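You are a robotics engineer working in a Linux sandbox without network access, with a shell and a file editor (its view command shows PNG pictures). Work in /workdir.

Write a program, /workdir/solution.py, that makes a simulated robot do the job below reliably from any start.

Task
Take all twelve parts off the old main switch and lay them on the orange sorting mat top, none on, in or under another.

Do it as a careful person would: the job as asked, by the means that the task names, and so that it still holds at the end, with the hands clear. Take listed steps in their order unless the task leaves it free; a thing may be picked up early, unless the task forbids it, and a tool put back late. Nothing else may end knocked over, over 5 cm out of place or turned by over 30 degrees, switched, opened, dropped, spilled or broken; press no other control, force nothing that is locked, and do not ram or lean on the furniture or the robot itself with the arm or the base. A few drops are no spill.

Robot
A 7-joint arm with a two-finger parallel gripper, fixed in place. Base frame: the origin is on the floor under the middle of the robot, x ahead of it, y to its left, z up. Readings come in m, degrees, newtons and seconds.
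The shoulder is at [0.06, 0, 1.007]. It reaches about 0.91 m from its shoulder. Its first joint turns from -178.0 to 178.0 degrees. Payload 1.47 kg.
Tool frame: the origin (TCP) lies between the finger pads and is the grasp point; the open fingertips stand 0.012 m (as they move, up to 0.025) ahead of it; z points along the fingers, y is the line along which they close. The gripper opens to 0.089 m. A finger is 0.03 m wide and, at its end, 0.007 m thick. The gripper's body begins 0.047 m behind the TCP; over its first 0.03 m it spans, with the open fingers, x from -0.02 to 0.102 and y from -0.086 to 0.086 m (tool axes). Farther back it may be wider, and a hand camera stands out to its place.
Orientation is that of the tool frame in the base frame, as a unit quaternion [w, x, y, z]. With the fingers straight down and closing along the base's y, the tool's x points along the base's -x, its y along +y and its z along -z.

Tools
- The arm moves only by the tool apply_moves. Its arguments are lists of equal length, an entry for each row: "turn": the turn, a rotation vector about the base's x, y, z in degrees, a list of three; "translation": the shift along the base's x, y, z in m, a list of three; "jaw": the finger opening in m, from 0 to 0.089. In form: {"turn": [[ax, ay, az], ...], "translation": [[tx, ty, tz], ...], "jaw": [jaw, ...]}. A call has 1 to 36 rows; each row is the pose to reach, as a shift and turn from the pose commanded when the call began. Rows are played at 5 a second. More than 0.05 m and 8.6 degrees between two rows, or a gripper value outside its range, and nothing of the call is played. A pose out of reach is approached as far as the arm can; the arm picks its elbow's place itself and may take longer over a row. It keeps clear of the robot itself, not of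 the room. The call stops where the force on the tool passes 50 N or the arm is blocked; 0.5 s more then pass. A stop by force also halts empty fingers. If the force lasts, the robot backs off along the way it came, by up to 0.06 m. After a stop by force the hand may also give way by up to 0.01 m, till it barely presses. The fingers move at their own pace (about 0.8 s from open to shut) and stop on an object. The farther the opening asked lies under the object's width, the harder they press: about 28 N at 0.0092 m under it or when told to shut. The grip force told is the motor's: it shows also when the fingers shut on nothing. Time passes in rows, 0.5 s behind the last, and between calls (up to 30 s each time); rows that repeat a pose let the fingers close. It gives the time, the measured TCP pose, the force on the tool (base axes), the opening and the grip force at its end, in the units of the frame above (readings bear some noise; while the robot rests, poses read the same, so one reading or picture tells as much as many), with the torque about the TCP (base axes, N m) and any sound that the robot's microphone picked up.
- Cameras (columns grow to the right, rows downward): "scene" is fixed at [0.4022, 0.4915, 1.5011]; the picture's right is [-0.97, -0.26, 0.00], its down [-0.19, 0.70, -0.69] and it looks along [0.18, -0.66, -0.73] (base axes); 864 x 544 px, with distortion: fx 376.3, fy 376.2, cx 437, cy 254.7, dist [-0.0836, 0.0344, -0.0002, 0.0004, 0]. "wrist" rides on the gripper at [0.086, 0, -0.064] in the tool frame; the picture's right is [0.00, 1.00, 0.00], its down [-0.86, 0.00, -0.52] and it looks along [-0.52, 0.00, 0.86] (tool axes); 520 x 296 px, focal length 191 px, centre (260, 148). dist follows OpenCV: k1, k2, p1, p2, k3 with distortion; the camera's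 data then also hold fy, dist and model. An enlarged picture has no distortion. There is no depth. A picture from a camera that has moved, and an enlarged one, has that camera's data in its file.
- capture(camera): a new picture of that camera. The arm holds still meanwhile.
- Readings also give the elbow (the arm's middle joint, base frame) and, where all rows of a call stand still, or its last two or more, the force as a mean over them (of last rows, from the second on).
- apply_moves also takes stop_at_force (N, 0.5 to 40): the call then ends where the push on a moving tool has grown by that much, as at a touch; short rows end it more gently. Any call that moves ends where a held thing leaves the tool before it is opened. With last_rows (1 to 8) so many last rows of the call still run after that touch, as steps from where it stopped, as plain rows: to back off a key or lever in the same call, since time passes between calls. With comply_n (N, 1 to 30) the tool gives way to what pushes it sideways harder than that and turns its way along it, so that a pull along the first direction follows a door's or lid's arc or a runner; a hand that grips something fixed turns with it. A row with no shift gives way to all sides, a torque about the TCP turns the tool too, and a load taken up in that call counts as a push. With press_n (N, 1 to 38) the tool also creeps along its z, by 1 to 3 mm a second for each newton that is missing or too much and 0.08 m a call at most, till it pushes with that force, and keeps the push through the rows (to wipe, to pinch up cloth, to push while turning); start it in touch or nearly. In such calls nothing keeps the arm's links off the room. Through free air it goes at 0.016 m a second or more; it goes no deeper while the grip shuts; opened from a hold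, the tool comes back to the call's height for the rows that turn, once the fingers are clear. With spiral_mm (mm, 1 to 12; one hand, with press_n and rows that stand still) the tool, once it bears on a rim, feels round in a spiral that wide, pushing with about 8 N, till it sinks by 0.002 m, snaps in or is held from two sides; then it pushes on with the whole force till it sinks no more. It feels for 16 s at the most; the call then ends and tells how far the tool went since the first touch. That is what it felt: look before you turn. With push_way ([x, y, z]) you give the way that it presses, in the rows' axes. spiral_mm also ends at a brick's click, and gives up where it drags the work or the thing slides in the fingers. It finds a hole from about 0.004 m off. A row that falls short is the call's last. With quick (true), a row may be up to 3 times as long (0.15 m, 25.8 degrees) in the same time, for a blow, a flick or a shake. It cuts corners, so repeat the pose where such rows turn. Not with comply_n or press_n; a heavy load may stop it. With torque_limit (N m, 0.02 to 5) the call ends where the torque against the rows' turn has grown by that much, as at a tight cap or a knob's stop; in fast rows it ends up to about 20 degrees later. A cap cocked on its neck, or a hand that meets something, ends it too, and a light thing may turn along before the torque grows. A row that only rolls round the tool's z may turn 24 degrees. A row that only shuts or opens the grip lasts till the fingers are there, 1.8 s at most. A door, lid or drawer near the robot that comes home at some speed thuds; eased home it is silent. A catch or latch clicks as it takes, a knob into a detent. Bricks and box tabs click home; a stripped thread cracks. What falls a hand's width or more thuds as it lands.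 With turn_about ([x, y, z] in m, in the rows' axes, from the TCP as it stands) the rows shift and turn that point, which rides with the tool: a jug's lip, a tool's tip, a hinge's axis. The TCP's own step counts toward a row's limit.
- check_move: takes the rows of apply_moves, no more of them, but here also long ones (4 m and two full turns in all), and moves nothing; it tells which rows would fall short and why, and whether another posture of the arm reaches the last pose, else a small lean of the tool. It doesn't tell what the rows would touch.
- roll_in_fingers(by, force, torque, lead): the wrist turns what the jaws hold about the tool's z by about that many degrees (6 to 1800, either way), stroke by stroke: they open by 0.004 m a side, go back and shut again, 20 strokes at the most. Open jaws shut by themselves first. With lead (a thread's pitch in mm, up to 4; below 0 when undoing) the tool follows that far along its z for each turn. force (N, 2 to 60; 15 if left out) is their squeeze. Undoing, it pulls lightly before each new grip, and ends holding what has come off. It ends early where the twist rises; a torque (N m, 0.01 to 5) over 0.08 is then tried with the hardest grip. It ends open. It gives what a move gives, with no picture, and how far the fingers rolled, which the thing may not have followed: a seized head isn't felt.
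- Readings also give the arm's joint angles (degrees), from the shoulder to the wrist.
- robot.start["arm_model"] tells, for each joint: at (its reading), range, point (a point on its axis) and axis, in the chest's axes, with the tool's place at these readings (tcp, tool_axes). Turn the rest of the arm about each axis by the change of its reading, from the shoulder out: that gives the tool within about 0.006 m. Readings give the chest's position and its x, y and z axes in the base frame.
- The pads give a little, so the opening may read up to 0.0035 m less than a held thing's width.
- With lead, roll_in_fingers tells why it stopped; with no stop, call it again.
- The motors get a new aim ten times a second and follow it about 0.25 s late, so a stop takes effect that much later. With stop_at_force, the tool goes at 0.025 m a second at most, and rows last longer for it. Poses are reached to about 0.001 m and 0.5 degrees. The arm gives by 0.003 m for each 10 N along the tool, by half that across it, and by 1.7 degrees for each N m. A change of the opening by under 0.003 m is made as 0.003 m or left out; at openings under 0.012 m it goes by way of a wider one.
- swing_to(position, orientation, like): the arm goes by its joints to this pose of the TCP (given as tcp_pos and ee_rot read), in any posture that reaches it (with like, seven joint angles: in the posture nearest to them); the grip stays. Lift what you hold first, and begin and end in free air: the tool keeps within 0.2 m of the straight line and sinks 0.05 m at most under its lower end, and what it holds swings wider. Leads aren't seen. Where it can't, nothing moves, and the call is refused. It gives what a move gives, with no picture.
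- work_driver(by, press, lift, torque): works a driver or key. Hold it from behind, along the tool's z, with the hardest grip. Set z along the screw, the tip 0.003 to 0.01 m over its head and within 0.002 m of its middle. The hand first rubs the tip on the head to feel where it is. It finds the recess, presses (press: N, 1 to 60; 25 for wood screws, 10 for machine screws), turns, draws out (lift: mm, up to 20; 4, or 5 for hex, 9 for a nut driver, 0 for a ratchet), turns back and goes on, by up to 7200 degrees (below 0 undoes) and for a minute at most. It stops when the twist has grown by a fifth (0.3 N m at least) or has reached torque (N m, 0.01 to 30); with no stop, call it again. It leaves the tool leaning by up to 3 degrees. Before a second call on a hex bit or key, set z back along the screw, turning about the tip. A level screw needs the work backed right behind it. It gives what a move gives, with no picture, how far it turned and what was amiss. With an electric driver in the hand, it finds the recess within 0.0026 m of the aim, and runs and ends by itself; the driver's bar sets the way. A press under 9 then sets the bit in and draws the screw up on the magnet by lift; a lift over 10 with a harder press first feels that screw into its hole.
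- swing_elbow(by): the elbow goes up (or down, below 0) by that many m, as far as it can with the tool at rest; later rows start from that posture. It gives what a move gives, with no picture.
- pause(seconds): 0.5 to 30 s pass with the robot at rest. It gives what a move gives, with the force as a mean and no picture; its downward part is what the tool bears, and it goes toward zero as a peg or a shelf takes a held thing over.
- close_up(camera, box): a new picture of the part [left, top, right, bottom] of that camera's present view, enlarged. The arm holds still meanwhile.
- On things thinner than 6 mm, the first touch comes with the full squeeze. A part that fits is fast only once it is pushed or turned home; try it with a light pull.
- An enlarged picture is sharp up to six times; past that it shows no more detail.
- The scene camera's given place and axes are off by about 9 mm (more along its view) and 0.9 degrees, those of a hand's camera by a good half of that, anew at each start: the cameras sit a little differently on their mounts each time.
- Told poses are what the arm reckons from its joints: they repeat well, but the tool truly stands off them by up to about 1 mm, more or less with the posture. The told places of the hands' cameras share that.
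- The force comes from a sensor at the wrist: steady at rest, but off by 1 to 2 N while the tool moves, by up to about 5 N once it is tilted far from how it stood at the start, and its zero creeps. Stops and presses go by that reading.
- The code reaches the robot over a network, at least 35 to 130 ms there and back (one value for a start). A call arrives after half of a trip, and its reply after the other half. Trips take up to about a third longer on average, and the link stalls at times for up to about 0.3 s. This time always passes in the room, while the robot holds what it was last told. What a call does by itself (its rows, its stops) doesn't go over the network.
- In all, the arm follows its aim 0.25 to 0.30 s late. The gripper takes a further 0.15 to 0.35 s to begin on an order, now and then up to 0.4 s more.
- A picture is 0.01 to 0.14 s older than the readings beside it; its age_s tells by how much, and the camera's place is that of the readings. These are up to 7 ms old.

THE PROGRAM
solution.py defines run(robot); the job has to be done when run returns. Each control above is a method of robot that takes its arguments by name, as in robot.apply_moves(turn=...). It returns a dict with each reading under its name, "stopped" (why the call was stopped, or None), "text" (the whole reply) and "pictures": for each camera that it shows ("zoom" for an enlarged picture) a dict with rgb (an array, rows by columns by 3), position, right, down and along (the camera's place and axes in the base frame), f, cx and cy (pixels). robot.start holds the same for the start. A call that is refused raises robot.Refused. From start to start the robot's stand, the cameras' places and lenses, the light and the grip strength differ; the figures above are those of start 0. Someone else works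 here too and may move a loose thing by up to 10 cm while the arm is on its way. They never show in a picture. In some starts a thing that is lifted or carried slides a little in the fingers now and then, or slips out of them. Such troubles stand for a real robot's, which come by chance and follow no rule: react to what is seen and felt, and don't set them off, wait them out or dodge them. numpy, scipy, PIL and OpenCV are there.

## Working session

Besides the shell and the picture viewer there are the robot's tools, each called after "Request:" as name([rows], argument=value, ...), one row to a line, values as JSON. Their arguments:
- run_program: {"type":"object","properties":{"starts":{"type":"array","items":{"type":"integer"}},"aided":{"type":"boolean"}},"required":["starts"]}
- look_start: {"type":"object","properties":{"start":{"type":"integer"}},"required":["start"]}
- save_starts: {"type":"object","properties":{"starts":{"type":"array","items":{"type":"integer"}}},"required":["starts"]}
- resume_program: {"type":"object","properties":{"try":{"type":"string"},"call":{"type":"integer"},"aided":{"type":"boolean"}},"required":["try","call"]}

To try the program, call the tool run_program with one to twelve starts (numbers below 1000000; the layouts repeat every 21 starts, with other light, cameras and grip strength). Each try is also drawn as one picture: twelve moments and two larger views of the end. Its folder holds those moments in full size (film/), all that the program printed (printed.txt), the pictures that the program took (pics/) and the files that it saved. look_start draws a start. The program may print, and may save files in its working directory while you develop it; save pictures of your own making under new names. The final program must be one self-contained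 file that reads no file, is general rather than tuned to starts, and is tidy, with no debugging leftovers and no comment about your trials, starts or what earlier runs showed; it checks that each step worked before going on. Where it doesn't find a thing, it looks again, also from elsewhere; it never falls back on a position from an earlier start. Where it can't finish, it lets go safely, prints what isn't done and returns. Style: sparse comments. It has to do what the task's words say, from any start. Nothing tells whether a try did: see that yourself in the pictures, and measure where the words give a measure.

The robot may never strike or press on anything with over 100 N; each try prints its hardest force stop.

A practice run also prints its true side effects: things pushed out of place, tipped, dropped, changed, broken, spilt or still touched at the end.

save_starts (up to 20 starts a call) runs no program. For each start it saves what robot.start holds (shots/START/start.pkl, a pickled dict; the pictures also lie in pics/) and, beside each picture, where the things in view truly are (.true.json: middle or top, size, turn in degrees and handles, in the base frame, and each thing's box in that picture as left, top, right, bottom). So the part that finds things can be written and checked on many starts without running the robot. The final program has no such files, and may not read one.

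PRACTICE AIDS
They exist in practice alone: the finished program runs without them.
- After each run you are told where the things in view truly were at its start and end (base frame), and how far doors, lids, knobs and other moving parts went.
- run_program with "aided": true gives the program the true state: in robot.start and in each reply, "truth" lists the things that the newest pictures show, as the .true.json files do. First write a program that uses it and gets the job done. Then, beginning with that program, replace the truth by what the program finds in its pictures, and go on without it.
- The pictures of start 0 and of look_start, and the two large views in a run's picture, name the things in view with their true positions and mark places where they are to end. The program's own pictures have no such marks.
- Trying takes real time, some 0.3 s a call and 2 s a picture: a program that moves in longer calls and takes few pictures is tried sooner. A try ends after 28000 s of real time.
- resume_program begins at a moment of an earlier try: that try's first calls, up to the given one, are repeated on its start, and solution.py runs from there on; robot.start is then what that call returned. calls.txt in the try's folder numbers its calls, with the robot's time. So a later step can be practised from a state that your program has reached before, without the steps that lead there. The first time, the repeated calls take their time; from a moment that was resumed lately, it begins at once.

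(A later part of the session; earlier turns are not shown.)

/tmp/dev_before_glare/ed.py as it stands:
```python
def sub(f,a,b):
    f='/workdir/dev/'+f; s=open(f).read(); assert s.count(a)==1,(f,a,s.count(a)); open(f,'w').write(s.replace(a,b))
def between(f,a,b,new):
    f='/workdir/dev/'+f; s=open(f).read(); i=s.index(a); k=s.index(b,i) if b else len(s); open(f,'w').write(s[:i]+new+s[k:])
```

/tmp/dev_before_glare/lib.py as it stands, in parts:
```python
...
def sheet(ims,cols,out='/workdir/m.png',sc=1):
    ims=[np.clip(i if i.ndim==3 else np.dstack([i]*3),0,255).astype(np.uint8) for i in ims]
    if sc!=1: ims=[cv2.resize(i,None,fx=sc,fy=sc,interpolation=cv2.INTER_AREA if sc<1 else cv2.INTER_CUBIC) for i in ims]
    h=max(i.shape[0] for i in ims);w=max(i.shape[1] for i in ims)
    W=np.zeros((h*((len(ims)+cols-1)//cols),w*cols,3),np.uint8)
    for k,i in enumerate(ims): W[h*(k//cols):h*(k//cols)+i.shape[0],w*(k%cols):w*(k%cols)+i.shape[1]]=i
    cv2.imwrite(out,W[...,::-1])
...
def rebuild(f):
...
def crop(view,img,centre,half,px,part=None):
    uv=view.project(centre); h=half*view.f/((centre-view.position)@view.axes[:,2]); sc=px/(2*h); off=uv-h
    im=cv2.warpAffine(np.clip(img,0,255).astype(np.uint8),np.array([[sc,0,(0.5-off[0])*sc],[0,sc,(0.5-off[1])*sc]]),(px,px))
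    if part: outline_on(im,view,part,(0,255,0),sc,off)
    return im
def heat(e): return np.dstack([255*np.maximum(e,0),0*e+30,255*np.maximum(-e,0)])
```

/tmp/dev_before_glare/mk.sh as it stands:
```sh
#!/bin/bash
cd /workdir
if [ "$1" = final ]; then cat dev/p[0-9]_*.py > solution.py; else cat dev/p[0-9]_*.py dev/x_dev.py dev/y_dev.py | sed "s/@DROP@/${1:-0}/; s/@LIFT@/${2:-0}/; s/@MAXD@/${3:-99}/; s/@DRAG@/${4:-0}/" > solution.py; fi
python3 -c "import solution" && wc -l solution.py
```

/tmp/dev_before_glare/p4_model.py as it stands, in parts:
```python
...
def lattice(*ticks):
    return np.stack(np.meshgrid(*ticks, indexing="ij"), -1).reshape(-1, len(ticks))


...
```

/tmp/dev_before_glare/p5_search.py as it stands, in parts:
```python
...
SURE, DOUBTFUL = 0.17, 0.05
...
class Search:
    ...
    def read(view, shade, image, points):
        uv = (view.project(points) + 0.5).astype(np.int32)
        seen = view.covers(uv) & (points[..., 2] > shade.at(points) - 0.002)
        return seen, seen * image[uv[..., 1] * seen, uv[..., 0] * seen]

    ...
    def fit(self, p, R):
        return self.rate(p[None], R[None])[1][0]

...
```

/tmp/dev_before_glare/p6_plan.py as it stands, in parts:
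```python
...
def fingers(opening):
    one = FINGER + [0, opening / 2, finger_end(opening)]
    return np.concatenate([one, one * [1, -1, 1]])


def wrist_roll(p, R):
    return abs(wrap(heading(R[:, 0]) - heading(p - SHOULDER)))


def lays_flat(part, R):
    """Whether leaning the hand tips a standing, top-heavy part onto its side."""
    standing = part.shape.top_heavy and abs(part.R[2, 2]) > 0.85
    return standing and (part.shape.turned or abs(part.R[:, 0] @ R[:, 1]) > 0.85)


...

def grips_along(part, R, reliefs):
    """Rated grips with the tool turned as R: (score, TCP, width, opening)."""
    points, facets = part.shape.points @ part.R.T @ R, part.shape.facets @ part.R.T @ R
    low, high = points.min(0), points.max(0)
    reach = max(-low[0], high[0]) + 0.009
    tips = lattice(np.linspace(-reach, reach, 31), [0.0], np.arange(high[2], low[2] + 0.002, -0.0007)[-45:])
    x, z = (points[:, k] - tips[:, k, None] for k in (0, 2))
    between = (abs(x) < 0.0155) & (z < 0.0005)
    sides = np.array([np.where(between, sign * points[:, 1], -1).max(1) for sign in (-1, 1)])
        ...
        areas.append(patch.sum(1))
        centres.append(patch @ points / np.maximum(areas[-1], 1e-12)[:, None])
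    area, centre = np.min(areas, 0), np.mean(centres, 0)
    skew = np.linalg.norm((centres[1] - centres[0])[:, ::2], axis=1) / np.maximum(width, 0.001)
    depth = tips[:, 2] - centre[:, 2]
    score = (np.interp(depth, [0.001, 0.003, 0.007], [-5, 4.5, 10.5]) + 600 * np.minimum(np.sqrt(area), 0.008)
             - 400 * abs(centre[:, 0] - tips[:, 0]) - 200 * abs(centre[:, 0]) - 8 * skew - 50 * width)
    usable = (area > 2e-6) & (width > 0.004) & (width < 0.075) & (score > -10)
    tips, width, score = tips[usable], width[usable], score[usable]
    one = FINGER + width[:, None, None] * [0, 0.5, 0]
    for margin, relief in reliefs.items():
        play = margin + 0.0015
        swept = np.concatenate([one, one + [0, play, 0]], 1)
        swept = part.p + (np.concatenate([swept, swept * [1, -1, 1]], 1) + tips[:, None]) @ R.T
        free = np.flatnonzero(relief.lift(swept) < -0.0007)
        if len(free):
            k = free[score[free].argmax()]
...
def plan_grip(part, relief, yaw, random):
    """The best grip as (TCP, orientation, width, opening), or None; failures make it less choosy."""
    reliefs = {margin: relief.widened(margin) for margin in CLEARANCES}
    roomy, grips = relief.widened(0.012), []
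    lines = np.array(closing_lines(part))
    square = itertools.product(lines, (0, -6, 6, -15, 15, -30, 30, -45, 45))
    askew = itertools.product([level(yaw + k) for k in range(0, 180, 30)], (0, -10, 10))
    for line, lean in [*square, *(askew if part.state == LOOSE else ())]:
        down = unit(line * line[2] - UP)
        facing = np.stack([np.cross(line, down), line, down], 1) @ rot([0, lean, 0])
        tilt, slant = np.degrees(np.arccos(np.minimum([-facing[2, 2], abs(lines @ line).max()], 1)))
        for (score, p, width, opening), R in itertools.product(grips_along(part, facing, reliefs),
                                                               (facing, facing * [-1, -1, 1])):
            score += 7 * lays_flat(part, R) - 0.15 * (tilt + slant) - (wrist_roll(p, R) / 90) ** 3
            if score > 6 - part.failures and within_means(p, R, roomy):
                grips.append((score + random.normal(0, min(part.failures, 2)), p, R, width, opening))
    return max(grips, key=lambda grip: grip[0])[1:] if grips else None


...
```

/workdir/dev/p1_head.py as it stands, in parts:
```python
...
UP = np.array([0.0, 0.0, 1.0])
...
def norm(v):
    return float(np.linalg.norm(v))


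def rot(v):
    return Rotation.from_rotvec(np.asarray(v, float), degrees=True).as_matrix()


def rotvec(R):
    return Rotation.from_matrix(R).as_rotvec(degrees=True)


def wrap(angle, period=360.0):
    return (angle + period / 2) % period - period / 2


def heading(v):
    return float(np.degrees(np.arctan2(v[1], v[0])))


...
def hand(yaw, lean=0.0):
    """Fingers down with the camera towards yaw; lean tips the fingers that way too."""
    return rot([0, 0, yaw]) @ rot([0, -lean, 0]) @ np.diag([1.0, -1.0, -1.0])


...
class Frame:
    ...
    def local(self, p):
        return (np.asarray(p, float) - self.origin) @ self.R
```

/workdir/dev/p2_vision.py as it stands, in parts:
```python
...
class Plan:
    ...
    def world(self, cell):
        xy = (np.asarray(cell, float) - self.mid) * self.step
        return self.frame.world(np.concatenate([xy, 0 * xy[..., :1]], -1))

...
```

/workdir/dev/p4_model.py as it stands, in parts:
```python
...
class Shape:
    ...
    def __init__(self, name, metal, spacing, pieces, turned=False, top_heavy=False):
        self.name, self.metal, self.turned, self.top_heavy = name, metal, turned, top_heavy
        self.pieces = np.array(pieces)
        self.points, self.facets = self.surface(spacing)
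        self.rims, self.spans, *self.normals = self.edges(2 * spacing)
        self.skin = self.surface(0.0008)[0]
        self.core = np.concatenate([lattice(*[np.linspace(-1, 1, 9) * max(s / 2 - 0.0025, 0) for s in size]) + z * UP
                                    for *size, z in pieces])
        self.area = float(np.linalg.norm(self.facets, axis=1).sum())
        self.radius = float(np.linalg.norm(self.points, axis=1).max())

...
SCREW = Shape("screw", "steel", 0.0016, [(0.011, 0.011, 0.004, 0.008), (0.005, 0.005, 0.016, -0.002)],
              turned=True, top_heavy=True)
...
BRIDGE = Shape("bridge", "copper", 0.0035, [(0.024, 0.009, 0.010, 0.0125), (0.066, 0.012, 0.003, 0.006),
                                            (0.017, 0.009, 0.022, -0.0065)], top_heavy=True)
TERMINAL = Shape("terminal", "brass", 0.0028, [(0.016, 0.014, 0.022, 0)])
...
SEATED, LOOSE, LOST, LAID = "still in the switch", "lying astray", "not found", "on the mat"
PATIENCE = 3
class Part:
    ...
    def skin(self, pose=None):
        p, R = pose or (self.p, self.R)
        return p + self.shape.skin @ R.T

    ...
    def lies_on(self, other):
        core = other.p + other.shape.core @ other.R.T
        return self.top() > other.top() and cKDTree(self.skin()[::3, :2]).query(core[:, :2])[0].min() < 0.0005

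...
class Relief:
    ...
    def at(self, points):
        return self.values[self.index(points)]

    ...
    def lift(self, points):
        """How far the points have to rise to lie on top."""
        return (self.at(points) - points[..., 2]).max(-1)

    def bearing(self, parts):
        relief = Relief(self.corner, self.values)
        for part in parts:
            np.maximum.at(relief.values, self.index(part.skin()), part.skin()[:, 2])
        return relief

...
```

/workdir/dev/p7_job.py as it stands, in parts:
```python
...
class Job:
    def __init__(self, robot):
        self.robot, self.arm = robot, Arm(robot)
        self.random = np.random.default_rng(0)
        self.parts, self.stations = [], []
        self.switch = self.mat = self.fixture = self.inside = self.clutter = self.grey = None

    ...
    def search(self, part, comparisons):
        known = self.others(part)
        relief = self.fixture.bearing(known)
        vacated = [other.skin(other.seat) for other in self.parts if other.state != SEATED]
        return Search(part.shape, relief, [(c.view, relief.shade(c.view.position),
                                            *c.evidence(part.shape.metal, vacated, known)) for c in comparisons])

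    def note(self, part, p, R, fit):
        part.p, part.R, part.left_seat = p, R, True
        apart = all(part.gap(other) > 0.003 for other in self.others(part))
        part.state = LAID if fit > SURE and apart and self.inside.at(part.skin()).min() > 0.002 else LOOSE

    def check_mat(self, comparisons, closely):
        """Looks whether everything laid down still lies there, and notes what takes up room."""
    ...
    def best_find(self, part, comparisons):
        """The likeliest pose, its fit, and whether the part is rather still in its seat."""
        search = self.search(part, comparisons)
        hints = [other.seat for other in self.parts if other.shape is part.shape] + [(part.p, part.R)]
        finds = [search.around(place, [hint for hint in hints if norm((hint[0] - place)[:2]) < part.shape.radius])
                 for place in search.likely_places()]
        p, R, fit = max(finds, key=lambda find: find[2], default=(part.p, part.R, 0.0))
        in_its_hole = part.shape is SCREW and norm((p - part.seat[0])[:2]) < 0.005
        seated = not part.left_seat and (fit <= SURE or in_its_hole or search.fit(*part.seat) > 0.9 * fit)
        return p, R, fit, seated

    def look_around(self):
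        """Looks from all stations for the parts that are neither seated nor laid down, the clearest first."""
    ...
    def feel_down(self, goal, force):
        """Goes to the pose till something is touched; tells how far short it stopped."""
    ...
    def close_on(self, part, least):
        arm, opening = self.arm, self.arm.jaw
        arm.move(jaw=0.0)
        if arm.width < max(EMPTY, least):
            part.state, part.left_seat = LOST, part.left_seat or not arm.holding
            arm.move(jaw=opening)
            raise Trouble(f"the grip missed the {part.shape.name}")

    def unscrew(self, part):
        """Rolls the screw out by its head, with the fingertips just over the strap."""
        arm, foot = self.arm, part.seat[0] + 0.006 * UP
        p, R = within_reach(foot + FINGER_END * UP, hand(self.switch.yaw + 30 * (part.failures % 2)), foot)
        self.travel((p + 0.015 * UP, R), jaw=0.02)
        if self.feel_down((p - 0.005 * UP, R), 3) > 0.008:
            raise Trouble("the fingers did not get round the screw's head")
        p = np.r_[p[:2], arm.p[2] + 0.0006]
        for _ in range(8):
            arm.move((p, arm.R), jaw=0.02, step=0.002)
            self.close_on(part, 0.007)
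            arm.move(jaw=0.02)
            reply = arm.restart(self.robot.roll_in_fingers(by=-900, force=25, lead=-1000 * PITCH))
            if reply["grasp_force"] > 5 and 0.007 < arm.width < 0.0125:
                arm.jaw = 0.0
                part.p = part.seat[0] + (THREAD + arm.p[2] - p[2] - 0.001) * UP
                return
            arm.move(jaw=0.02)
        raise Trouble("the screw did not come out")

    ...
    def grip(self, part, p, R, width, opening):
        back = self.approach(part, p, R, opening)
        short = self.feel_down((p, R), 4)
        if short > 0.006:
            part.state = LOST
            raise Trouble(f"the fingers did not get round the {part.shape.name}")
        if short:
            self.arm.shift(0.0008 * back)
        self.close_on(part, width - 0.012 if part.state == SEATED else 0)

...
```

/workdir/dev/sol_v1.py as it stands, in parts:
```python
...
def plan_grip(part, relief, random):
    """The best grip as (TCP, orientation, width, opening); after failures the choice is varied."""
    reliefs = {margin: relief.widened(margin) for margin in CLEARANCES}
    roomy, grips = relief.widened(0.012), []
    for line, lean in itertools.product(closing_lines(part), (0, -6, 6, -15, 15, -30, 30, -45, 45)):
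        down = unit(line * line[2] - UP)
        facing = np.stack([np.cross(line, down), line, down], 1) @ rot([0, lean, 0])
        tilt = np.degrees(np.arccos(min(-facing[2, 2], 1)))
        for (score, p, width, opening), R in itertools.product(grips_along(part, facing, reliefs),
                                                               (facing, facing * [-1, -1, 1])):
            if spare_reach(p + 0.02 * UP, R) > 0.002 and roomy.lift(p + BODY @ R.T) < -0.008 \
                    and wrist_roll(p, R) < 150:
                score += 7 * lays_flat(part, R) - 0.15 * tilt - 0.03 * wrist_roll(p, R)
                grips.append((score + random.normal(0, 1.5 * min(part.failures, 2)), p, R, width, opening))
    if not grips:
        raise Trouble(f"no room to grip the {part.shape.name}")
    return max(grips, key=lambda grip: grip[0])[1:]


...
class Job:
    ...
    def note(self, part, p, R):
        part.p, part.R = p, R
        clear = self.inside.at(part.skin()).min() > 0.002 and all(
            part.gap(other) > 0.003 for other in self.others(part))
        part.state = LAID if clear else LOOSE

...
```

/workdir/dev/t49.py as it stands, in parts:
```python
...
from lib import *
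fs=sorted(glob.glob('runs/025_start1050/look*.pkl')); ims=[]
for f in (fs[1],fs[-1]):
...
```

View /workdir/m.png

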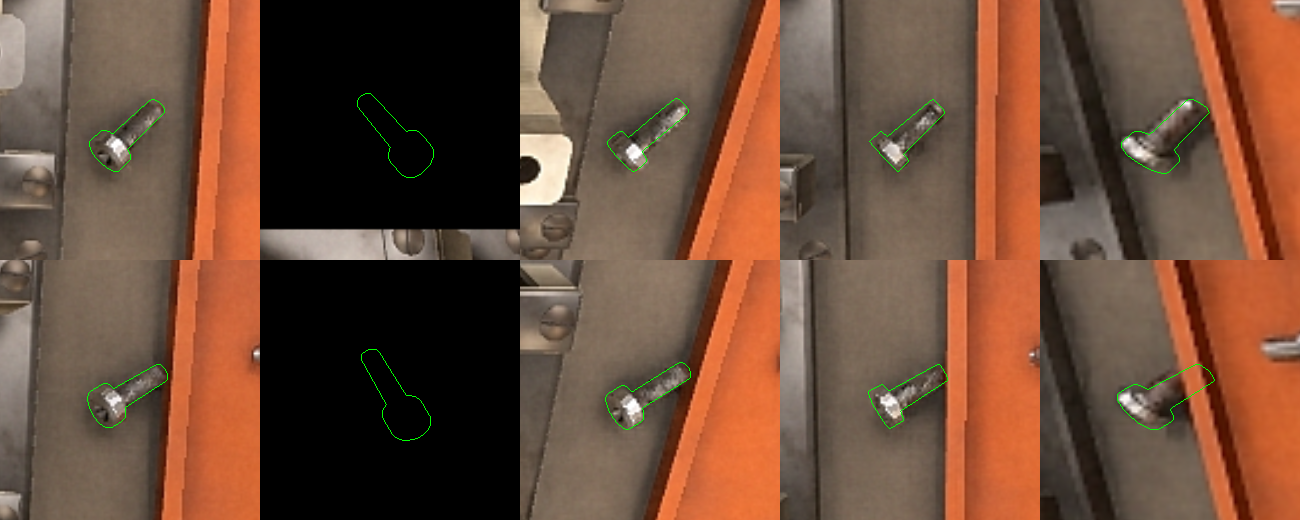

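```bash
cd /workdir && for r in runs/019_start3[0-8] runs/018* runs/025*; do echo -n "$r "; grep SWITCH $r/log.txt | cut -c8-32 | tr '\n' ' '; grep "feel_down<unscrew" $r/log.txt | head -2 | sed 's/.* t[0-9]* \[[^,]*,[^,]*, \([^]]*\)\] F \[[^,]*,[^,]*, \([^]]*\)\].*/\1 \2 |/' | tr '\n' ' '; echo; done; for f in $(grep -l " drag<" runs/*/log.txt); do echo $f; grep "NOTE.*astray\| drag<" $f | grep -B1 -A1 " drag<" | sed 's/ J \[[^]]*\]//; s/{.*}//; s/(.err.*//' | cut -c1-120| head -12; done
```

```text
runs/019_start30 [0.6304 0.0485 0.7514] -0 0.8394 0.5 | 0.8392 1.0 | 
runs/019_start32 [0.7301 0.0988 0.7505] -0 0.8393 0.6 | 0.8396 0.8 | 
runs/019_start34 [0.6793 0.1    0.7504] -0 0.8392 0.1 | 0.8394 0.5 | 
runs/019_start35 [ 0.7303 -0.0503  0.7521] 0.8393 0.9 | 0.8391 0.6 | 
runs/019_start36 [ 0.5808 -0.0013  0.7515] 0.8394 0.9 | 0.8393 0.8 | 
runs/019_start37 [ 0.6805 -0.0007  0.7506] 0.8391 0.1 | 0.8394 0.0 | 
runs/019_start38 [0.6803 0.0483 0.7497] -0 0.8391 0.0 | 0.8391 0.3 | 
runs/018_start7 [ 0.7292 -0.0007  0.7509] 0.8388 0.2 | 0.8389 0.8 | 
runs/018_start8 [0.5805 0.1001 0.7456] 0. 0.8361 1.2 | 0.836 1.7 | 
runs/018_start9 [0.631  0.0507 0.7501] 0. 0.8398 0.5 | 0.8397 0.9 | 
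runs/025_start1050 [0.7296 0.0995 0.7515] -0 0.8394 1.2 | 0.8395 0.4 | 
runs/025_start1051 [ 0.6309 -0.0502  0.7504] 0.8393 0.7 | 0.8394 1.3 | 
runs/025_start1067 [0.6802 0.049  0.7501] -0 0.8393 0.2 | 0.8395 0.3 | 
runs/025_start1069 [0.5817 0.1001 0.751 ] -0 0.8392 0.1 | 0.8391 0.5 | 
runs/025_start39 [0.7321 0.001  0.7493] 0. 0.8396 0.3 | 0.8399 0.9 | 
runs/018_start7/log.txt
NOTE 3 bridge lying astray [ 0.7517 -0.0301  0.8045] fit 0.39 tilt 60 
#124 drag<make_room<transfer<work apply  t575 [0.752, -0.0413, 0.8591] F [-0.9, -0.5, 2.3] w 0.0 22.2  
NOTE 3 bridge lying astray [ 0.7516 -0.0333  0.8053] fit 0.40 tilt 60 
--
NOTE 3 bridge lying astray [ 0.7519 -0.0308  0.8045] fit 0.40 tilt 60 
#377 drag<make_room<transfer<work apply  t1066 [0.6383, -0.0571, 0.7898] F [-1.8, -1.1, 4.2] w 0.0 21.0  
NOTE 11 terminal lying astray [ 0.6371 -0.0584  0.7588] fit 0.62 tilt 88 
runs/018_start8/log.txt
NOTE 5 bridge lying astray [ 0.6225 -0.0316  0.7582] fit 0.29 tilt 77 
#149 drag<make_room<transfer<work apply  t646 [0.6098, -0.0313, 0.7803] F [-0.7, -0.2, 2.2] w 0.0 21.7  
NOTE 9 terminal lying astray [ 0.5851 -0.0028  0.7564] fit 0.54 tilt 3 
#283 drag<make_room<transfer<work apply  t896 [0.5966, -0.0025, 0.7932] F [-0.8, 0.2, 2.7] w 0.0 21.4  
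NOTE 9 terminal lying astray [ 0.5918 -0.0022  0.7565] fit 0.54 tilt 3 
runs/025_start1050/log.txt
NOTE 1 screw lying astray [ 0.7121 -0.0031  0.7553] fit 0.29 tilt 80 
#461 drag<make_room<transfer<work apply  t1364 [0.7239, -0.0029, 0.7802] F [-0.5, -0.3, 2.1] w 0.0 19.4  
NOTE 1 screw lying astray [ 0.7123 -0.0028  0.7553] fit 0.28 tilt 80 
--
NOTE 1 screw lying astray [ 0.7202 -0.0119  0.7553] fit 0.28 tilt 80 
#547 drag<make_room<transfer<work apply  t1558 [0.7291, -0.0024, 0.7849] F [-0.7, -0.4, 2.4] w 0.0 18.1  
NOTE 1 screw lying astray [ 0.7243 -0.0091  0.7554] fit 0.28 tilt 79 
--
NOTE 1 screw lying astray [ 0.725  -0.0097  0.7555] fit 0.28 tilt 78 
#633 drag<make_room<transfer<work apply  t1738 [0.7337, -0.0013, 0.7827] F [-0.2, -0.5, 2.1] w 0.0 19.5  
NOTE 1 screw lying astray [ 0.7295 -0.0059  0.7556] fit 0.28 tilt 79 
runs/025_start1067/log.txt
NOTE 0 screw lying astray [0.7056 0.0655 0.7839] fit 0.10 tilt 80 
#576 drag<make_room<transfer<work apply  t1628 [0.7175, 0.066, 0.8054] F [-1.1, -0.1, 0.5] w 0.0 20.1  
NOTE 0 screw lying astray [0.7045 0.0655 0.7842] fit 0.09 tilt 80 
--
NOTE 0 screw lying astray [0.7046 0.0321 0.7823] fit 0.09 tilt 88 
#662 drag<make_room<transfer<work apply  t1815 [0.7128, 0.0239, 0.8067] F [-0.9, -0.1, 0.9] w 0.0 18.7  
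NOTE 0 screw lying astray [0.7044 0.0321 0.7823] fit 0.09 tilt 87 
--
NOTE 0 screw lying astray [0.7099 0.0613 0.7897] fit 0.08 tilt 1 
#748 drag<make_room<transfer<work apply  t2010 [0.7242, 0.0592, 0.8168] F [-0.8, 0.1, 0.9] w 0.0 20.0  
NOTE 0 screw lying astray [ 0.7551 -0.2949  0.7708] fit 0.09 tilt 82 
```

```bash
cd /workdir && export OMP_NUM_THREADS=1 && cat > /tmp/e.py <<'E'
import sys; sys.path.insert(0,'dev')
from ed import *
between('p4_model.py','        self.core = ','        self.area','''        self.core = np.concatenate([lattice(*[np.linspace(0.0025 - s / 2, s / 2 - 0.0025, int(s / 0.002))
                                              for s in size]) + z * UP for *size, z in pieces])
''')
between('p6_plan.py','def grips_along','    tips, width, score = tips[usable]','''def flanks(points, tips):
    """How far the points between the fingers reach to either side, for each place of the fingertips."""
    between = (abs(points[:, 0] - tips[:, :1]) < 0.0155) & (points[:, 2] - tips[:, 2:] < 0.0005)
    return np.array([np.where(between, sign * points[:, 1], -1).max(1) for sign in (-1, 1)])


def firmness(points, facets, tips):
    """How well the pads hold a surface, given in tool axes, for each place of the fingertips."""
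    on_pad = (abs(points[:, 0] - tips[:, :1]) < 0.013) & (points[:, 2] - tips[:, 2:] < -0.001)
    slope = facets[:, 2:] / np.linalg.norm(facets, axis=1, keepdims=True).clip(1e-12)
    sides, areas, centres = flanks(points, tips), [], []
    for sign, side in zip((-1, 1), sides):
        patch = on_pad * (sign * points[:, 1] > side[:, None] - 0.0015) * np.maximum(sign * facets[:, 1], 0)
        areas.append(patch.sum(1))
        centres.append(patch @ np.c_[points, slope] / np.maximum(areas[-1], 1e-12)[:, None])
    area, (x, _, z, undercut) = np.min(areas, 0), np.mean(centres, 0).T
    skew = np.linalg.norm((centres[1] - centres[0])[:, ::2], axis=1) / np.maximum(sides.sum(0), 0.001)
    score = (np.interp(tips[:, 2] - z, [0.001, 0.003, 0.007], [-5, 4.5, 10.5]) + 600 * np.sqrt(area).clip(0, 0.008)
             - 400 * abs(x - tips[:, 0]) - 200 * abs(x) - 8 * skew + 10 * np.minimum(undercut, 0))
    return np.where((area > 2e-6) & (undercut > -0.5), score, -np.inf)


def grips_along(part, R, twist, reliefs):
    """Rated grips with the tool turned as R, which twists the part square: (score, TCP, width, opening)."""
    points, squared = part.shape.points @ part.R.T @ R, (rot(twist * UP) @ part.R).T @ R
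    low, high = points.min(0), points.max(0)
    reach = max(-low[0], high[0]) + 0.009
    tips = lattice(np.linspace(-reach, reach, 31), [0.0], np.arange(high[2], low[2] + 0.002, -0.0007)[-45:])
    sides = flanks(points, tips)
    width, tips[:, 1] = sides.sum(0), (sides[1] - sides[0]) / 2
    score = firmness(part.shape.points @ squared, part.shape.facets @ squared, tips) - 50 * width
    usable = (width > 0.004) & (width < 0.075) & (score > -10)
''')
between('p6_plan.py','        tilt, slant = ','            if score > 6','''        tilt = np.degrees(np.arccos(min(-facing[2, 2], 1)))
        twist = min((wrap(heading(line) - heading(own), 180) for own in lines), key=abs)
        for (score, p, width, opening), R in itertools.product(grips_along(part, facing, twist, reliefs),
                                                               (facing, facing * [-1, -1, 1])):
            score += 7 * lays_flat(part, R) - 0.15 * tilt - 0.6 * np.sqrt(abs(twist)) - (wrist_roll(p, R) / 90) ** 3
''')
sub('p7_job.py','''        self.parts, self.stations = [], []
''','''        self.parts, self.stations, self.height_error = [], [], 0.0
''')
sub('p7_job.py','''        p = np.r_[p[:2], arm.p[2] + 0.0006]
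''','''        self.height_error = np.clip(arm.p[2] - p[2], -0.0025, 0.002)
        p = np.r_[p[:2], arm.p[2] + 0.0006]
''')
sub('p7_job.py',"short = self.feel_down((p, R), 4)","short = self.feel_down((p + self.height_error * UP, R), 4)")
E
python3 /tmp/e.py; cat > dev/mc.py <<'E'
import sys; sys.path.insert(0,'dev')
from lib import *
import lib
src=open('dev/p6_plan.py').read().replace("key=lambda grip: grip[0])[1:] if grips","key=lambda grip: grip[0]) if grips").replace("score > 6 - part.failures","score > -6").replace("random.normal(0, min(part.failures, 2))","0")
exec(src,lib.__dict__)
j,st=rebuild(sorted(glob.glob('runs/025_start1050/look*.pkl'))[1])
for p in j.parts: p.p,p.R=p.seat; p.state=SEATED
if sys.argv[1]=='seat':
    for k,p in enumerate(j.parts): print(k,[i for i,o in enumerate(j.parts) if o is not p and o.lies_on(p)],end=' ')
    for k,p in enumerate(j.parts[2:],2):
        g=lib.plan_grip(p,j.fixture.bearing(j.parts[k+1:]),0,j.random); print(k,round(g[0],1),j.switch.local(g[1]),rotvec(g[2]@hand(0).T).round(),g[3:])
    sys.exit()
rng=np.random.default_rng(1); shape={'s':SCREW,'t':TERMINAL,'b':BRIDGE}[sys.argv[1]]
relief=j.fixture.bearing(j.parts[2:] if len(sys.argv)>2 else [])
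ground=relief
for y in (-0.112,-0.107,-0.102,-0.097,-0.092,-0.127,-0.132,-0.078,-0.071):
    line=f'{y:6.3f} '
    for yaw in (0,20,45,70,90,-45,-90):
        R=rot([0,0,yaw])@(rot([0,79,0]) if shape is SCREW else rot([90,0,0]) if shape is TERMINAL else rot([87,0,0]))
        p=j.switch.world([0.0,y,0]); pts=p+shape.skin@R.T; h=ground.at(pts)
        if np.ptp(h)>0.001: line+='      .        '; continue
        part=Part(shape,p+ground.lift(pts)*UP,R); part.state=LOOSE
        g=lib.plan_grip(part,relief,0,rng)
        line+=(f'{g[0]:4.1f} w{g[3]*1e3:2.0f} z{((g[1]+fingers(g[3])@g[2].T)[:,2].min()-h[0])*1e3:.0f} {heading(g[2][:,1])%180:3.0f}' if g else '     None      ')+'|'
    print(line,flush=True)
E
python3 dev/mc.py s > /tmp/a & (python3 dev/mc.py seat | sed 's/np.float64//g' | cut -c1-200; python3 dev/mc.py t) > /tmp/b; wait; cat /tmp/a /tmp/b
```

```text
-0.112  5.7 w21 z1   0| 4.1 w 6 z4  20|      .              .              .              .              .        
-0.107  7.7 w21 z1   0| 5.0 w22 z1   0| 5.2 w20 z1   0| 6.8 w14 z1   0| 9.6 w11 z1   0| 2.1 w20 z1   0| 5.7 w11 z1   0|
-0.102  9.6 w21 z1   0| 6.9 w22 z1   0| 5.1 w20 z1   0| 6.7 w14 z1   0| 9.5 w11 z1   0| 5.6 w20 z1   0| 9.5 w11 z1   0|
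-0.097  7.7 w21 z1   0| 4.1 w 6 z4  20| 3.0 w 4 z9  45| 3.5 w14 z1   0| 6.6 w11 z1   0| 3.5 w20 z1   0|11.6 w11 z1   0|
-0.092  5.4 w21 z1   0|      .              .              .              .              .              .        
-0.127       .              .              .              .              .              .              .        
-0.132  5.5 w21 z1   0|      .              .              .              .              .              .        
-0.078  2.8 w21 z-2   0| 0.5 w22 z1   0|      .              .              .              .              .        
-0.071 -4.0 w 5 z3 150|      .              .              .              .              .              .        
0 [] 1 [] 2 [0, 1] 3 [2] 4 [2] 5 [2] 6 [3] 7 [3] 8 [4] 9 [4] 10 [5] 11 [5] 2 17.7 [0.     0.     0.0815] [ -0.  -0. -90.] ((0.016), (0.027))
3 23.4 [ 0.     -0.03    0.0713] [ 0.  0. 90.] ((0.024), (0.031))
4 23.9 [0.     0.     0.0713] [ -0.  -0. -90.] ((0.024), (0.035))
5 22.8 [-0.      0.03    0.0713] [ -0.  -0. -90.] ((0.024), (0.031))
6 17.1 [-0.027  -0.0268  0.0567] [ 0.  0. 90.] ((0.016), (0.023))
7 17.0 [ 0.027  -0.0268  0.0567] [ 0.  0. 90.] ((0.016), (0.023))
8 18.8 [-0.027   0.      0.0567] [ -0.  -0. -90.] ((0.016), (0.027))
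9 18.8 [ 0.027  -0.      0.0567] [ -0.  -0. -90.] ((0.016), (0.027))
10 19.3 [-0.0293  0.03    0.0567] [ 0.  0. -0.] ((0.013999999999999999), (0.024999999999999998))
11 19.3 [0.0293 0.03   0.0567] [ 0.  0. -0.] ((0.013999999999999999), (0.024999999999999998))
-0.112       .              .              .              .              .              .              .        
-0.107 16.1 w16 z1   0|      .              .        14.8 w16 z11  70|17.4 w22 z1   0|      .        17.4 w22 z1   0|
-0.102 19.5 w16 z1   0|16.5 w23 z1   0|14.9 w27 z1   0|16.3 w26 z1   0|19.2 w22 z1   0|14.9 w27 z1   0|19.2 w22 z1   0|
-0.097 17.8 w16 z1   0|      .              .        14.3 w26 z1   0|17.1 w22 z1   0|      .        17.1 w22 z1   0|
-0.092       .              .              .              .              .              .              .        
-0.127       .              .              .              .              .              .              .        
-0.132       .              .              .              .              .              .              .        
-0.078       .              .              .              .              .              .              .        
-0.071       .              .              .              .         3.4 w22 z-1 180|      .         3.4 w22 z-1   0|
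```

```bash
cd /workdir && export OMP_NUM_THREADS=1 && cat > /tmp/e.py <<'E'
import sys; sys.path.insert(0,'dev')
from ed import *
sub('p7_job.py','''        part.p, part.R, part.left_seat = p, R, True
''','''        part.p, part.R = p, R
''')
sub('p7_job.py','''.min() > 0.002 else LOOSE
''','''.min() > 0.002 else LOOSE
        part.left_seat |= part.state == LAID
''')
sub('p7_job.py','''            part.state, part.left_seat = LOST, part.left_seat or not arm.holding
''','''            part.left_seat |= part.state == SEATED and not arm.holding
            part.state = LOST
''')
sub('p7_job.py','''        seated = not part.left_seat and (fit <= SURE or in_its_hole or search.fit(*part.seat) > 0.9 * fit)
        return p, R, fit, seated
''','''        seated = fit <= SURE or in_its_hole or search.fit(*part.seat) > 0.9 * fit
        return p, R, fit, seated and not part.left_seat and part.failures < 2 * PATIENCE
''')
sub('p6_plan.py',"score > 6 - part.failures","score > 5 - part.failures")
E
python3 /tmp/e.py; dev/mk.sh 0.2 0.12 4
```

```text
1339 solution.py
```

Request:
run_program(starts=[39,1067,1050,1028,1017,1021], aided=true)

```text
start 39: the program ran to its end; ended at 2291 s after 798 calls; force stops 0; side effects: none; picture: runs/026_start39/film.png
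truly, at the start (base frame, m): orange sorting mat top top [0.715, -0.285, 0.754], turned -90.0 degrees; steel strap middle [0.73, 0.0, 0.81], turned -90.0 degrees; brass terminal middle [0.703, 0.03, 0.781], turned -90.0 degrees; brass terminal middle [0.703, 0.0, 0.781], turned -90.0 degrees; brass terminal middle [0.703, -0.03, 0.781], turned -90.0 degrees; brass terminal middle [0.757, 0.03, 0.781], turned -90.0 degrees; brass terminal middle [0.757, 0.0, 0.781], turned -90.0 degrees; brass terminal middle [0.757, -0.03, 0.781], turned -90.0 degrees; copper bridge middle [0.73, 0.03, 0.788], turned -90.0 degrees; copper bridge middle [0.73, 0.0, 0.788], turned -90.0 degrees; copper bridge middle [0.73, -0.03, 0.788], turned -90.0 degrees; strap screw middle [0.73, 0.053, 0.808], turned -90.0 degrees; strap screw middle [0.73, -0.053, 0.808], turned -90.0 degrees; yellow cross screwdriver middle [0.733, 0.176, 0.862], turned -109.0 degrees
truly, at the end (base frame, m): orange sorting mat top top [0.715, -0.285, 0.754], turned -90.0 degrees; steel strap middle [0.683, -0.362, 0.758], turned -89.0 degrees; brass terminal middle [0.621, -0.32, 0.765], turned -90.0 degrees; brass terminal middle [0.748, -0.195, 0.765], turned -90.0 degrees; brass terminal middle [0.66, -0.226, 0.765], turned -39.0 degrees; brass terminal middle [0.757, 0.03, 0.781], turned -90.0 degrees; brass terminal middle [0.67, -0.171, 0.765], turned -90.0 degrees; brass terminal middle [0.621, -0.392, 0.765], turned 0.0 degrees; copper bridge middle [0.745, 0.009, 0.786], turned -62.0 degrees; copper bridge middle [0.766, -0.263, 0.76], turned -91.0 degrees; copper bridge middle [0.754, -0.334, 0.76], turned -91.0 degrees; strap screw middle [0.73, -0.406, 0.758], turned -177.0 degrees; strap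 screw middle [0.803, -0.391, 0.758], turned -92.0 degrees

start 1067: the program ran to its end; ended at 1023 s after 309 calls; force stops 0; side effects: none; picture: runs/026_start1067/film.png
truly, at the start (base frame, m): orange sorting mat top top [0.665, -0.235, 0.754], turned -90.0 degrees; steel strap middle [0.68, 0.05, 0.81], turned -90.0 degrees; brass terminal middle [0.653, 0.08, 0.781], turned -90.0 degrees; brass terminal middle [0.653, 0.05, 0.781], turned -90.0 degrees; brass terminal middle [0.653, 0.02, 0.781], turned -90.0 degrees; brass terminal middle [0.707, 0.08, 0.781], turned -90.0 degrees; brass terminal middle [0.707, 0.05, 0.781], turned -90.0 degrees; brass terminal middle [0.707, 0.02, 0.781], turned -90.0 degrees; copper bridge middle [0.68, 0.08, 0.788], turned -90.0 degrees; copper bridge middle [0.68, 0.05, 0.788], turned -90.0 degrees; copper bridge middle [0.68, 0.02, 0.788], turned -90.0 degrees; yellow cross screwdriver middle [0.683, 0.226, 0.862], turned -109.0 degrees
truly, at the end (base frame, m): orange sorting mat top top [0.665, -0.235, 0.754], turned -90.0 degrees; steel strap middle [0.691, -0.307, 0.758], turned -90.0 degrees; brass terminal middle [0.571, -0.289, 0.765], turned -90.0 degrees; brass terminal middle [0.625, -0.247, 0.765], turned -90.0 degrees; brass terminal middle [0.625, -0.294, 0.765], turned -91.0 degrees; brass terminal middle [0.571, -0.228, 0.765], turned -90.0 degrees; brass terminal middle [0.643, -0.2, 0.765], turned -90.0 degrees; brass terminal middle [0.692, -0.15, 0.761], turned 101.0 degrees; copper bridge middle [0.746, -0.154, 0.76], turned -91.0 degrees; copper bridge middle [0.618, -0.351, 0.76], turned -90.0 degrees; copper bridge middle [0.754, -0.235, 0.76], turned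 -180.0 degrees; strap screw middle [0.749, -0.302, 0.758], turned 177.0 degrees; strap screw middle [0.744, -0.357, 0.758], turned 177.0 degrees

start 1050: the program ran to its end; ended at 1451 s after 542 calls; force stops 0; side effects: none; picture: runs/026_start1050/film.png
truly, at the start (base frame, m): orange sorting mat top top [0.715, -0.185, 0.754], turned -90.0 degrees; steel strap middle [0.73, 0.1, 0.81], turned -90.0 degrees; brass terminal middle [0.703, 0.13, 0.781], turned -90.0 degrees; brass terminal middle [0.703, 0.1, 0.781], turned -90.0 degrees; brass terminal middle [0.703, 0.07, 0.781], turned -90.0 degrees; brass terminal middle [0.757, 0.13, 0.781], turned -90.0 degrees; brass terminal middle [0.757, 0.1, 0.781], turned -90.0 degrees; brass terminal middle [0.757, 0.07, 0.781], turned -90.0 degrees; copper bridge middle [0.73, 0.13, 0.788], turned -90.0 degrees; copper bridge middle [0.73, 0.1, 0.788], turned -90.0 degrees; copper bridge middle [0.73, 0.07, 0.788], turned -90.0 degrees; strap screw middle [0.73, 0.153, 0.808], turned -90.0 degrees; strap screw middle [0.73, 0.047, 0.808], turned -90.0 degrees
truly, at the end (base frame, m): orange sorting mat top top [0.715, -0.185, 0.754], turned -90.0 degrees; steel strap middle [0.743, -0.22, 0.758], turned -90.0 degrees; brass terminal middle [0.712, -0.094, 0.765], turned -90.0 degrees; brass terminal middle [0.641, -0.208, 0.762], turned 90.0 degrees; brass terminal middle [0.688, -0.209, 0.762], turned 0.0 degrees; brass terminal middle [0.622, -0.143, 0.765], turned -90.0 degrees; brass terminal middle [0.677, -0.154, 0.765], turned -90.0 degrees; brass terminal middle [0.766, -0.118, 0.765], turned -90.0 degrees; copper bridge middle [0.641, -0.073, 0.76], turned 2.0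 degrees; copper bridge middle [0.646, -0.28, 0.76], turned -90.0 degrees; copper bridge middle [0.805, -0.226, 0.76], turned -180.0 degrees; strap screw middle [0.707, -0.296, 0.758], turned 0.0 degrees; strap screw middle [0.809, -0.288, 0.758], turned 65.0 degrees

start 1028: the program ran to its end; ended at 953 s after 267 calls; force stops 0; side effects: none; picture: runs/026_start1028/film.png
truly, at the start (base frame, m): orange sorting mat top top [0.615, -0.235, 0.754], turned -90.0 degrees; steel strap middle [0.63, 0.05, 0.81], turned -90.0 degrees; brass terminal middle [0.603, 0.08, 0.781], turned -90.0 degrees; brass terminal middle [0.603, 0.05, 0.781], turned -90.0 degrees; brass terminal middle [0.603, 0.02, 0.781], turned -90.0 degrees; brass terminal middle [0.657, 0.08, 0.781], turned -90.0 degrees; brass terminal middle [0.657, 0.05, 0.781], turned -90.0 degrees; brass terminal middle [0.657, 0.02, 0.781], turned -90.0 degrees; copper bridge middle [0.63, 0.08, 0.788], turned -90.0 degrees; copper bridge middle [0.63, 0.05, 0.788], turned -90.0 degrees; copper bridge middle [0.63, 0.02, 0.788], turned -90.0 degrees; strap screw middle [0.63, 0.103, 0.808], turned -90.0 degrees; strap screw middle [0.63, -0.003, 0.808], turned -90.0 degrees
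truly, at the end (base frame, m): orange sorting mat top top [0.615, -0.235, 0.754], turned -90.0 degrees; steel strap middle [0.637, -0.186, 0.758], turned -90.0 degrees; brass terminal middle [0.522, -0.283, 0.765], turned -90.0 degrees; brass terminal middle [0.569, -0.241, 0.765], turned -90.0 degrees; brass terminal middle [0.581, -0.289, 0.765], turned -90.0 degrees; brass terminal middle [0.586, -0.135, 0.765], turned -91.0 degrees; brass terminal middle [0.539, -0.18, 0.765], turned -90.0 degrees; brass terminal middle [0.707, -0.151, 0.765], turned -180.0 degrees; copper bridge middle [0.704, -0.234, 0.76], turned 0.0 degrees; copper bridge middle [0.557, -0.351, 0.76], turned -90.0 degrees; copper bridge middle [0.638, -0.344, 0.76], turned -180.0 degrees; strap screw middle [0.701, -0.301, 0.758], turned 179.0 degrees; strap screw middle [0.695, -0.356, 0.758], turned 178.0 degrees

start 1017: the program ran to its end; ended at 941 s after 257 calls; force stops 0; side effects: none; picture: runs/026_start1017/film.png
truly, at the start (base frame, m): orange sorting mat top top [0.615, -0.235, 0.754], turned -90.0 degrees; steel strap middle [0.63, 0.05, 0.81], turned -90.0 degrees; brass terminal middle [0.603, 0.08, 0.781], turned -90.0 degrees; brass terminal middle [0.603, 0.05, 0.781], turned -90.0 degrees; brass terminal middle [0.603, 0.02, 0.781], turned -90.0 degrees; brass terminal middle [0.657, 0.08, 0.781], turned -90.0 degrees; brass terminal middle [0.657, 0.05, 0.781], turned -90.0 degrees; brass terminal middle [0.657, 0.02, 0.781], turned -90.0 degrees; copper bridge middle [0.63, 0.08, 0.788], turned -90.0 degrees; copper bridge middle [0.63, 0.05, 0.788], turned -90.0 degrees; copper bridge middle [0.63, 0.02, 0.788], turned -90.0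 degrees; strap screw middle [0.63, 0.103, 0.808], turned -90.0 degrees
truly, at the end (base frame, m): orange sorting mat top top [0.615, -0.235, 0.754], turned -90.0 degrees; steel strap middle [0.624, -0.305, 0.758], turned -90.0 degrees; brass terminal middle [0.618, -0.19, 0.765], turned -90.0 degrees; brass terminal middle [0.696, -0.118, 0.765], turned -90.0 degrees; brass terminal middle [0.558, -0.3, 0.765], turned -90.0 degrees; brass terminal middle [0.564, -0.191, 0.765], turned -90.0 degrees; brass terminal middle [0.558, -0.251, 0.765], turned -90.0 degrees; brass terminal middle [0.631, -0.124, 0.765], turned -90.0 degrees; copper bridge middle [0.69, -0.181, 0.76], turned -90.0 degrees; copper bridge middle [0.69, -0.248, 0.76], turned -90.0 degrees; copper bridge middle [0.552, -0.358, 0.76], turned -90.0 degrees; strap screw middle [0.69, -0.299, 0.758], turned 56.0 degrees; strap screw middle [0.697, -0.353, 0.758], turned 177.0 degrees

start 1021: the program ran to its end; ended at 982 s after 300 calls; force stops 0; side effects: none; picture: runs/026_start1021/film.png
truly, at the start (base frame, m): orange sorting mat top top [0.665, -0.185, 0.754], turned -90.0 degrees; steel strap middle [0.68, 0.1, 0.81], turned -90.0 degrees; brass terminal middle [0.653, 0.13, 0.781], turned -90.0 degrees; brass terminal middle [0.653, 0.1, 0.781], turned -90.0 degrees; brass terminal middle [0.653, 0.07, 0.781], turned -90.0 degrees; brass terminal middle [0.707, 0.13, 0.781], turned -90.0 degrees; brass terminal middle [0.707, 0.1, 0.781], turned -90.0 degrees; brass terminal middle [0.707, 0.07, 0.781], turned -90.0 degrees; copper bridge middle [0.68, 0.13, 0.788], turned -90.0 degrees; copper bridge middle [0.68, 0.1, 0.788], turned -90.0 degrees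; copper bridge middle [0.68, 0.07, 0.788], turned -90.0 degrees; strap screw middle [0.68, 0.153, 0.808], turned -90.0 degrees; strap screw middle [0.68, 0.047, 0.808], turned -90.0 degrees; yellow cross screwdriver middle [0.683, 0.276, 0.862], turned -109.0 degrees
truly, at the end (base frame, m): orange sorting mat top top [0.665, -0.185, 0.754], turned -90.0 degrees; steel strap middle [0.682, -0.106, 0.758], turned -90.0 degrees; brass terminal middle [0.764, -0.077, 0.765], turned -90.0 degrees; brass terminal middle [0.603, -0.305, 0.765], turned -90.0 degrees; brass terminal middle [0.638, -0.112, 0.765], turned -90.0 degrees; brass terminal middle [0.626, -0.245, 0.765], turned -90.0 degrees; brass terminal middle [0.746, -0.142, 0.765], turned -90.0 degrees; brass terminal middle [0.584, -0.13, 0.765], turned -90.0 degrees; copper bridge middle [0.686, -0.301, 0.76], turned -91.0 degrees; copper bridge middle [0.681, -0.189, 0.76], turned -151.0 degrees; copper bridge middle [0.602, -0.202, 0.76], turned -90.0 degrees; strap screw middle [0.744, -0.252, 0.758], turned 176.0 degrees; strap screw middle [0.746, -0.306, 0.758], turned 177.0 degrees
```

```bash
cd /workdir && python3 dev/sum.py 026
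```

```text
== 026_start1017 All twelve parts lie on the mat. | minfit [0.4, 0.41] maxerr 3.0 J3 40 F 3
  1 scr seat f0 | DROP 12 of 42 | slipped
  1 scr astray z4 fit0.30 t80/79 e1 f0.5 | GRIP w21 o28 lean0
  7 ter seat f0 | DROP 3 of 7 | slipped
== 026_start1021 All twelve parts lie on the mat. | minfit [0.37, 0.39] maxerr 3.0 J3 57 F 3
  2 str seat f0 | DROP 13 of 25 | slipped
  3 bri seat f0 | DROP 5 of 10 | slipped
  4 bri seat f0 | DROP 3 of 27 | slipped
  4 bri astray z75 fit0.46 t2/0 e1 f0.5 | GRIP w24 o35 lean0 | DROP 15 of 23 | slipped
== 026_start1028 All twelve parts lie on the mat. | minfit [0.4, 0.43] maxerr 3.0 J3 44 F 3
  2 str seat f0 | DROP 16 of 25 | slipped
  9 ter seat f0 | DROP 0 of 7 | slipped
  11 ter seat f0 | DROP 14 of 19 | slipped
== 026_start1050 All twelve parts lie on the mat. | minfit [0.46, 0.48] maxerr 4.0 J3 58 F 3
  0 scr seat f0 | DROP 4 of 39 | slipped
  0 scr astray z11 fit0.39 t1/0 e1 f0.5 | GRIP w11 o22 lean0
  1 scr seat f0 | DROP 9 of 39 | slipped
  1 scr astray z5 fit0.30 t78/79 e1 f0.5 | GRIP w11 o16 lean0
  4 bri seat f0 | slipped
  4 bri astray z37 fit0.48 t87/88 e1 f0.5 | GRIP None
  5 bri seat f0 | DROP 6 of 29 | slipped
  5 bri astray z36 fit0.50 t87/88 e1 f0.5 | GRIP w35 o42 lean0
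  6 ter seat f0 | DROP 7 of 10 | slipped
  6 ter astray z9 fit0.60 t90/90 e1 f0.5 | GRIP w22 o33 lean0
  8 ter seat f0 | slipped
  8 ter astray z9 fit0.65 t90/90 e1 f0.5 | GRIP w14 o25 lean0
  4 bri astray z13 fit0.51 t71/67 e1 f3 | GRIP w39 o44 lean0
== 026_start1067 All twelve parts lie on the mat. | minfit [0.4, 0.4] maxerr 4.0 J3 40 F 4
  2 str seat f0 | DROP 2 of 3 | slipped
  2 str astray z62 fit0.54 t1/0 e2 f0.5 | GRIP w16 o27 lean0 | DROP 0 of 24 | slipped
  2 str astray z62 fit0.52 t2/0 e2 f1.0 | GRIP w16 o27 lean0
  7 ter seat f0 | DROP 5 of 10 | slipped
  7 ter astray z38 fit0.44 t11/15 e2 f0.5 | GRIP w15 o22 lean0 | DROP 10 of 15 | slipped
== 026_start39 Not done: bridge not found, terminal lying astray | minfit [0.41, 0.46] maxerr 4.0 J3 58 F 5
  5 bri seat f0 | DROP 8 of 10 | slipped
  5 bri astray z23 fit0.34 t10/87 e60 f0.5 | GRIP w18 o29 lean6 | the grip missed 
  5 bri astray z24 fit0.33 t13/87 e59 f1.5 | GRIP w17 o24 lean11 | the grip missed 
  5 bri astray z24 fit0.34 t15/87 e59 f2.5 | GRIP w17 o28 lean13 | the grip missed 
  6 ter seat f0 | DROP 13 of 26 | slipped
  11 ter seat f0 | the fingers did not get round 
  11 ter astray z32 fit0.32 t3/0 e2 f1 | GRIP w15 o22 lean0 | the fingers did not get round 
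  11 ter astray z32 fit0.27 t3/0 e2 f2 | GRIP w14 o25 lean0 | the fingers did not get round 
  11 ter astray z32 fit0.30 t4/0 e2 f3 | GRIP w15 o26 lean0 | the fingers did not get round 
  5 bri astray z18 fit0.27 t84/87 e78 f3.5 | GRIP w36 o43 lean0 | the grip missed 
  11 ter astray z32 fit0.28 t3/0 e2 f4 | GRIP w15 o20 lean0 | is out of the fingers' reach
  5 bri astray z26 fit0.33 t25/87 e60 f4.5 | GRIP w17 o24 lean23
  5 bri astray z18 fit0.29 t80/87 e71 f5.5 | GRIP w37 o44 lean0 | DROP 4 of 7 | slipped
  5 bri astray z26 fit0.31 t25/87 e53 f6.0 | GRIP w17 o28 lean24 | the grip missed 
  11 ter astray z32 fit0.29 t3/0 e2 f6 | GRIP w14 o21 lean0 | the fingers did not get round 
  5 bri astray z25 fit0.32 t17/87 e53 f7.0 | GRIP w17 o22 lean16 | the grip missed 
  11 ter astray z32 fit0.27 t5/0 e2 f7 | GRIP w15 o26 lean0 | is out of the fingers' reach
  5 bri astray z23 fit0.31 t11/87 e53 f8.0 | GRIP w19 o30 lean6
  5 bri astray z25 fit0.33 t19/87 e53 f9.0 | GRIP w17 o28 lean17 | the grip missed 
  11 ter astray z32 fit0.31 t3/0 e2 f9 | GRIP w14 o25 lean0 | the fingers did not get round 
  5 bri astray z24 fit0.32 t15/87 e54 f10.0 | GRIP w17 o28 lean14 | the grip missed 
  11 ter astray z32 fit0.28 t4/0 e2 f10 | GRIP w15 o26 lean0 | is out of the fingers' reach | Not done: bridge not found, terminal lying astray
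```

```bash
cd /workdir && export OMP_NUM_THREADS=1 && grep -A22 "^LOOK" runs/026_start39/log.txt | grep "  fit\|NOTE" | head -6; cat > dev/t50.py <<'E'
import sys; sys.path.insert(0,'dev')
from lib import *
fs=sorted(glob.glob(f'runs/{sys.argv[1]}/look*.pkl')); ims=[]
j,st=rebuild(fs[int(sys.argv[2])]); j.look_around(); part=j.parts[int(sys.argv[3])]
print([(t['centre'],t['tilt']) for t in j.truth if part.shape.name == t['name'].split()[-1]],part.p)
s=j.search(part,j.cs); c0=j.switch.origin+0.03*UP if len(sys.argv)<5 else part.p
for i in (0,2,4,6,8): ims.append(crop(j.cs[i].view,j.cs[i].view.rgb,c0,.085,300,part))
for i in (0,2,4,6,8): ims.append(crop(j.cs[i].view,heat(s.clues[i][2]),c0,.085,300,part))
sheet(ims,5)
E
python3 dev/t50.py 026_start39 0 5
```

```text
  fit [ 0.694  -0.3366  0.775 ] 0.32
  fit [ 0.6942 -0.3703  0.7732] 0.34
  fit [ 0.7518 -0.2783  0.7727] 0.1
  fit [ 0.7392 -0.3435  0.7743] 0.09
NOTE 5 bridge lying astray [ 0.6942 -0.3703  0.7732] fit 0.34 tilt 10 ('err', array([-60., -36.,  13.]), 87)
  fit [ 0.6936 -0.3325  0.7724] 0.32
[([0.73, 0.03, 0.789], 0), ([0.766, -0.263, 0.76], 87), ([0.754, -0.334, 0.76], 87)] [ 0.6942 -0.3703  0.7732]
```

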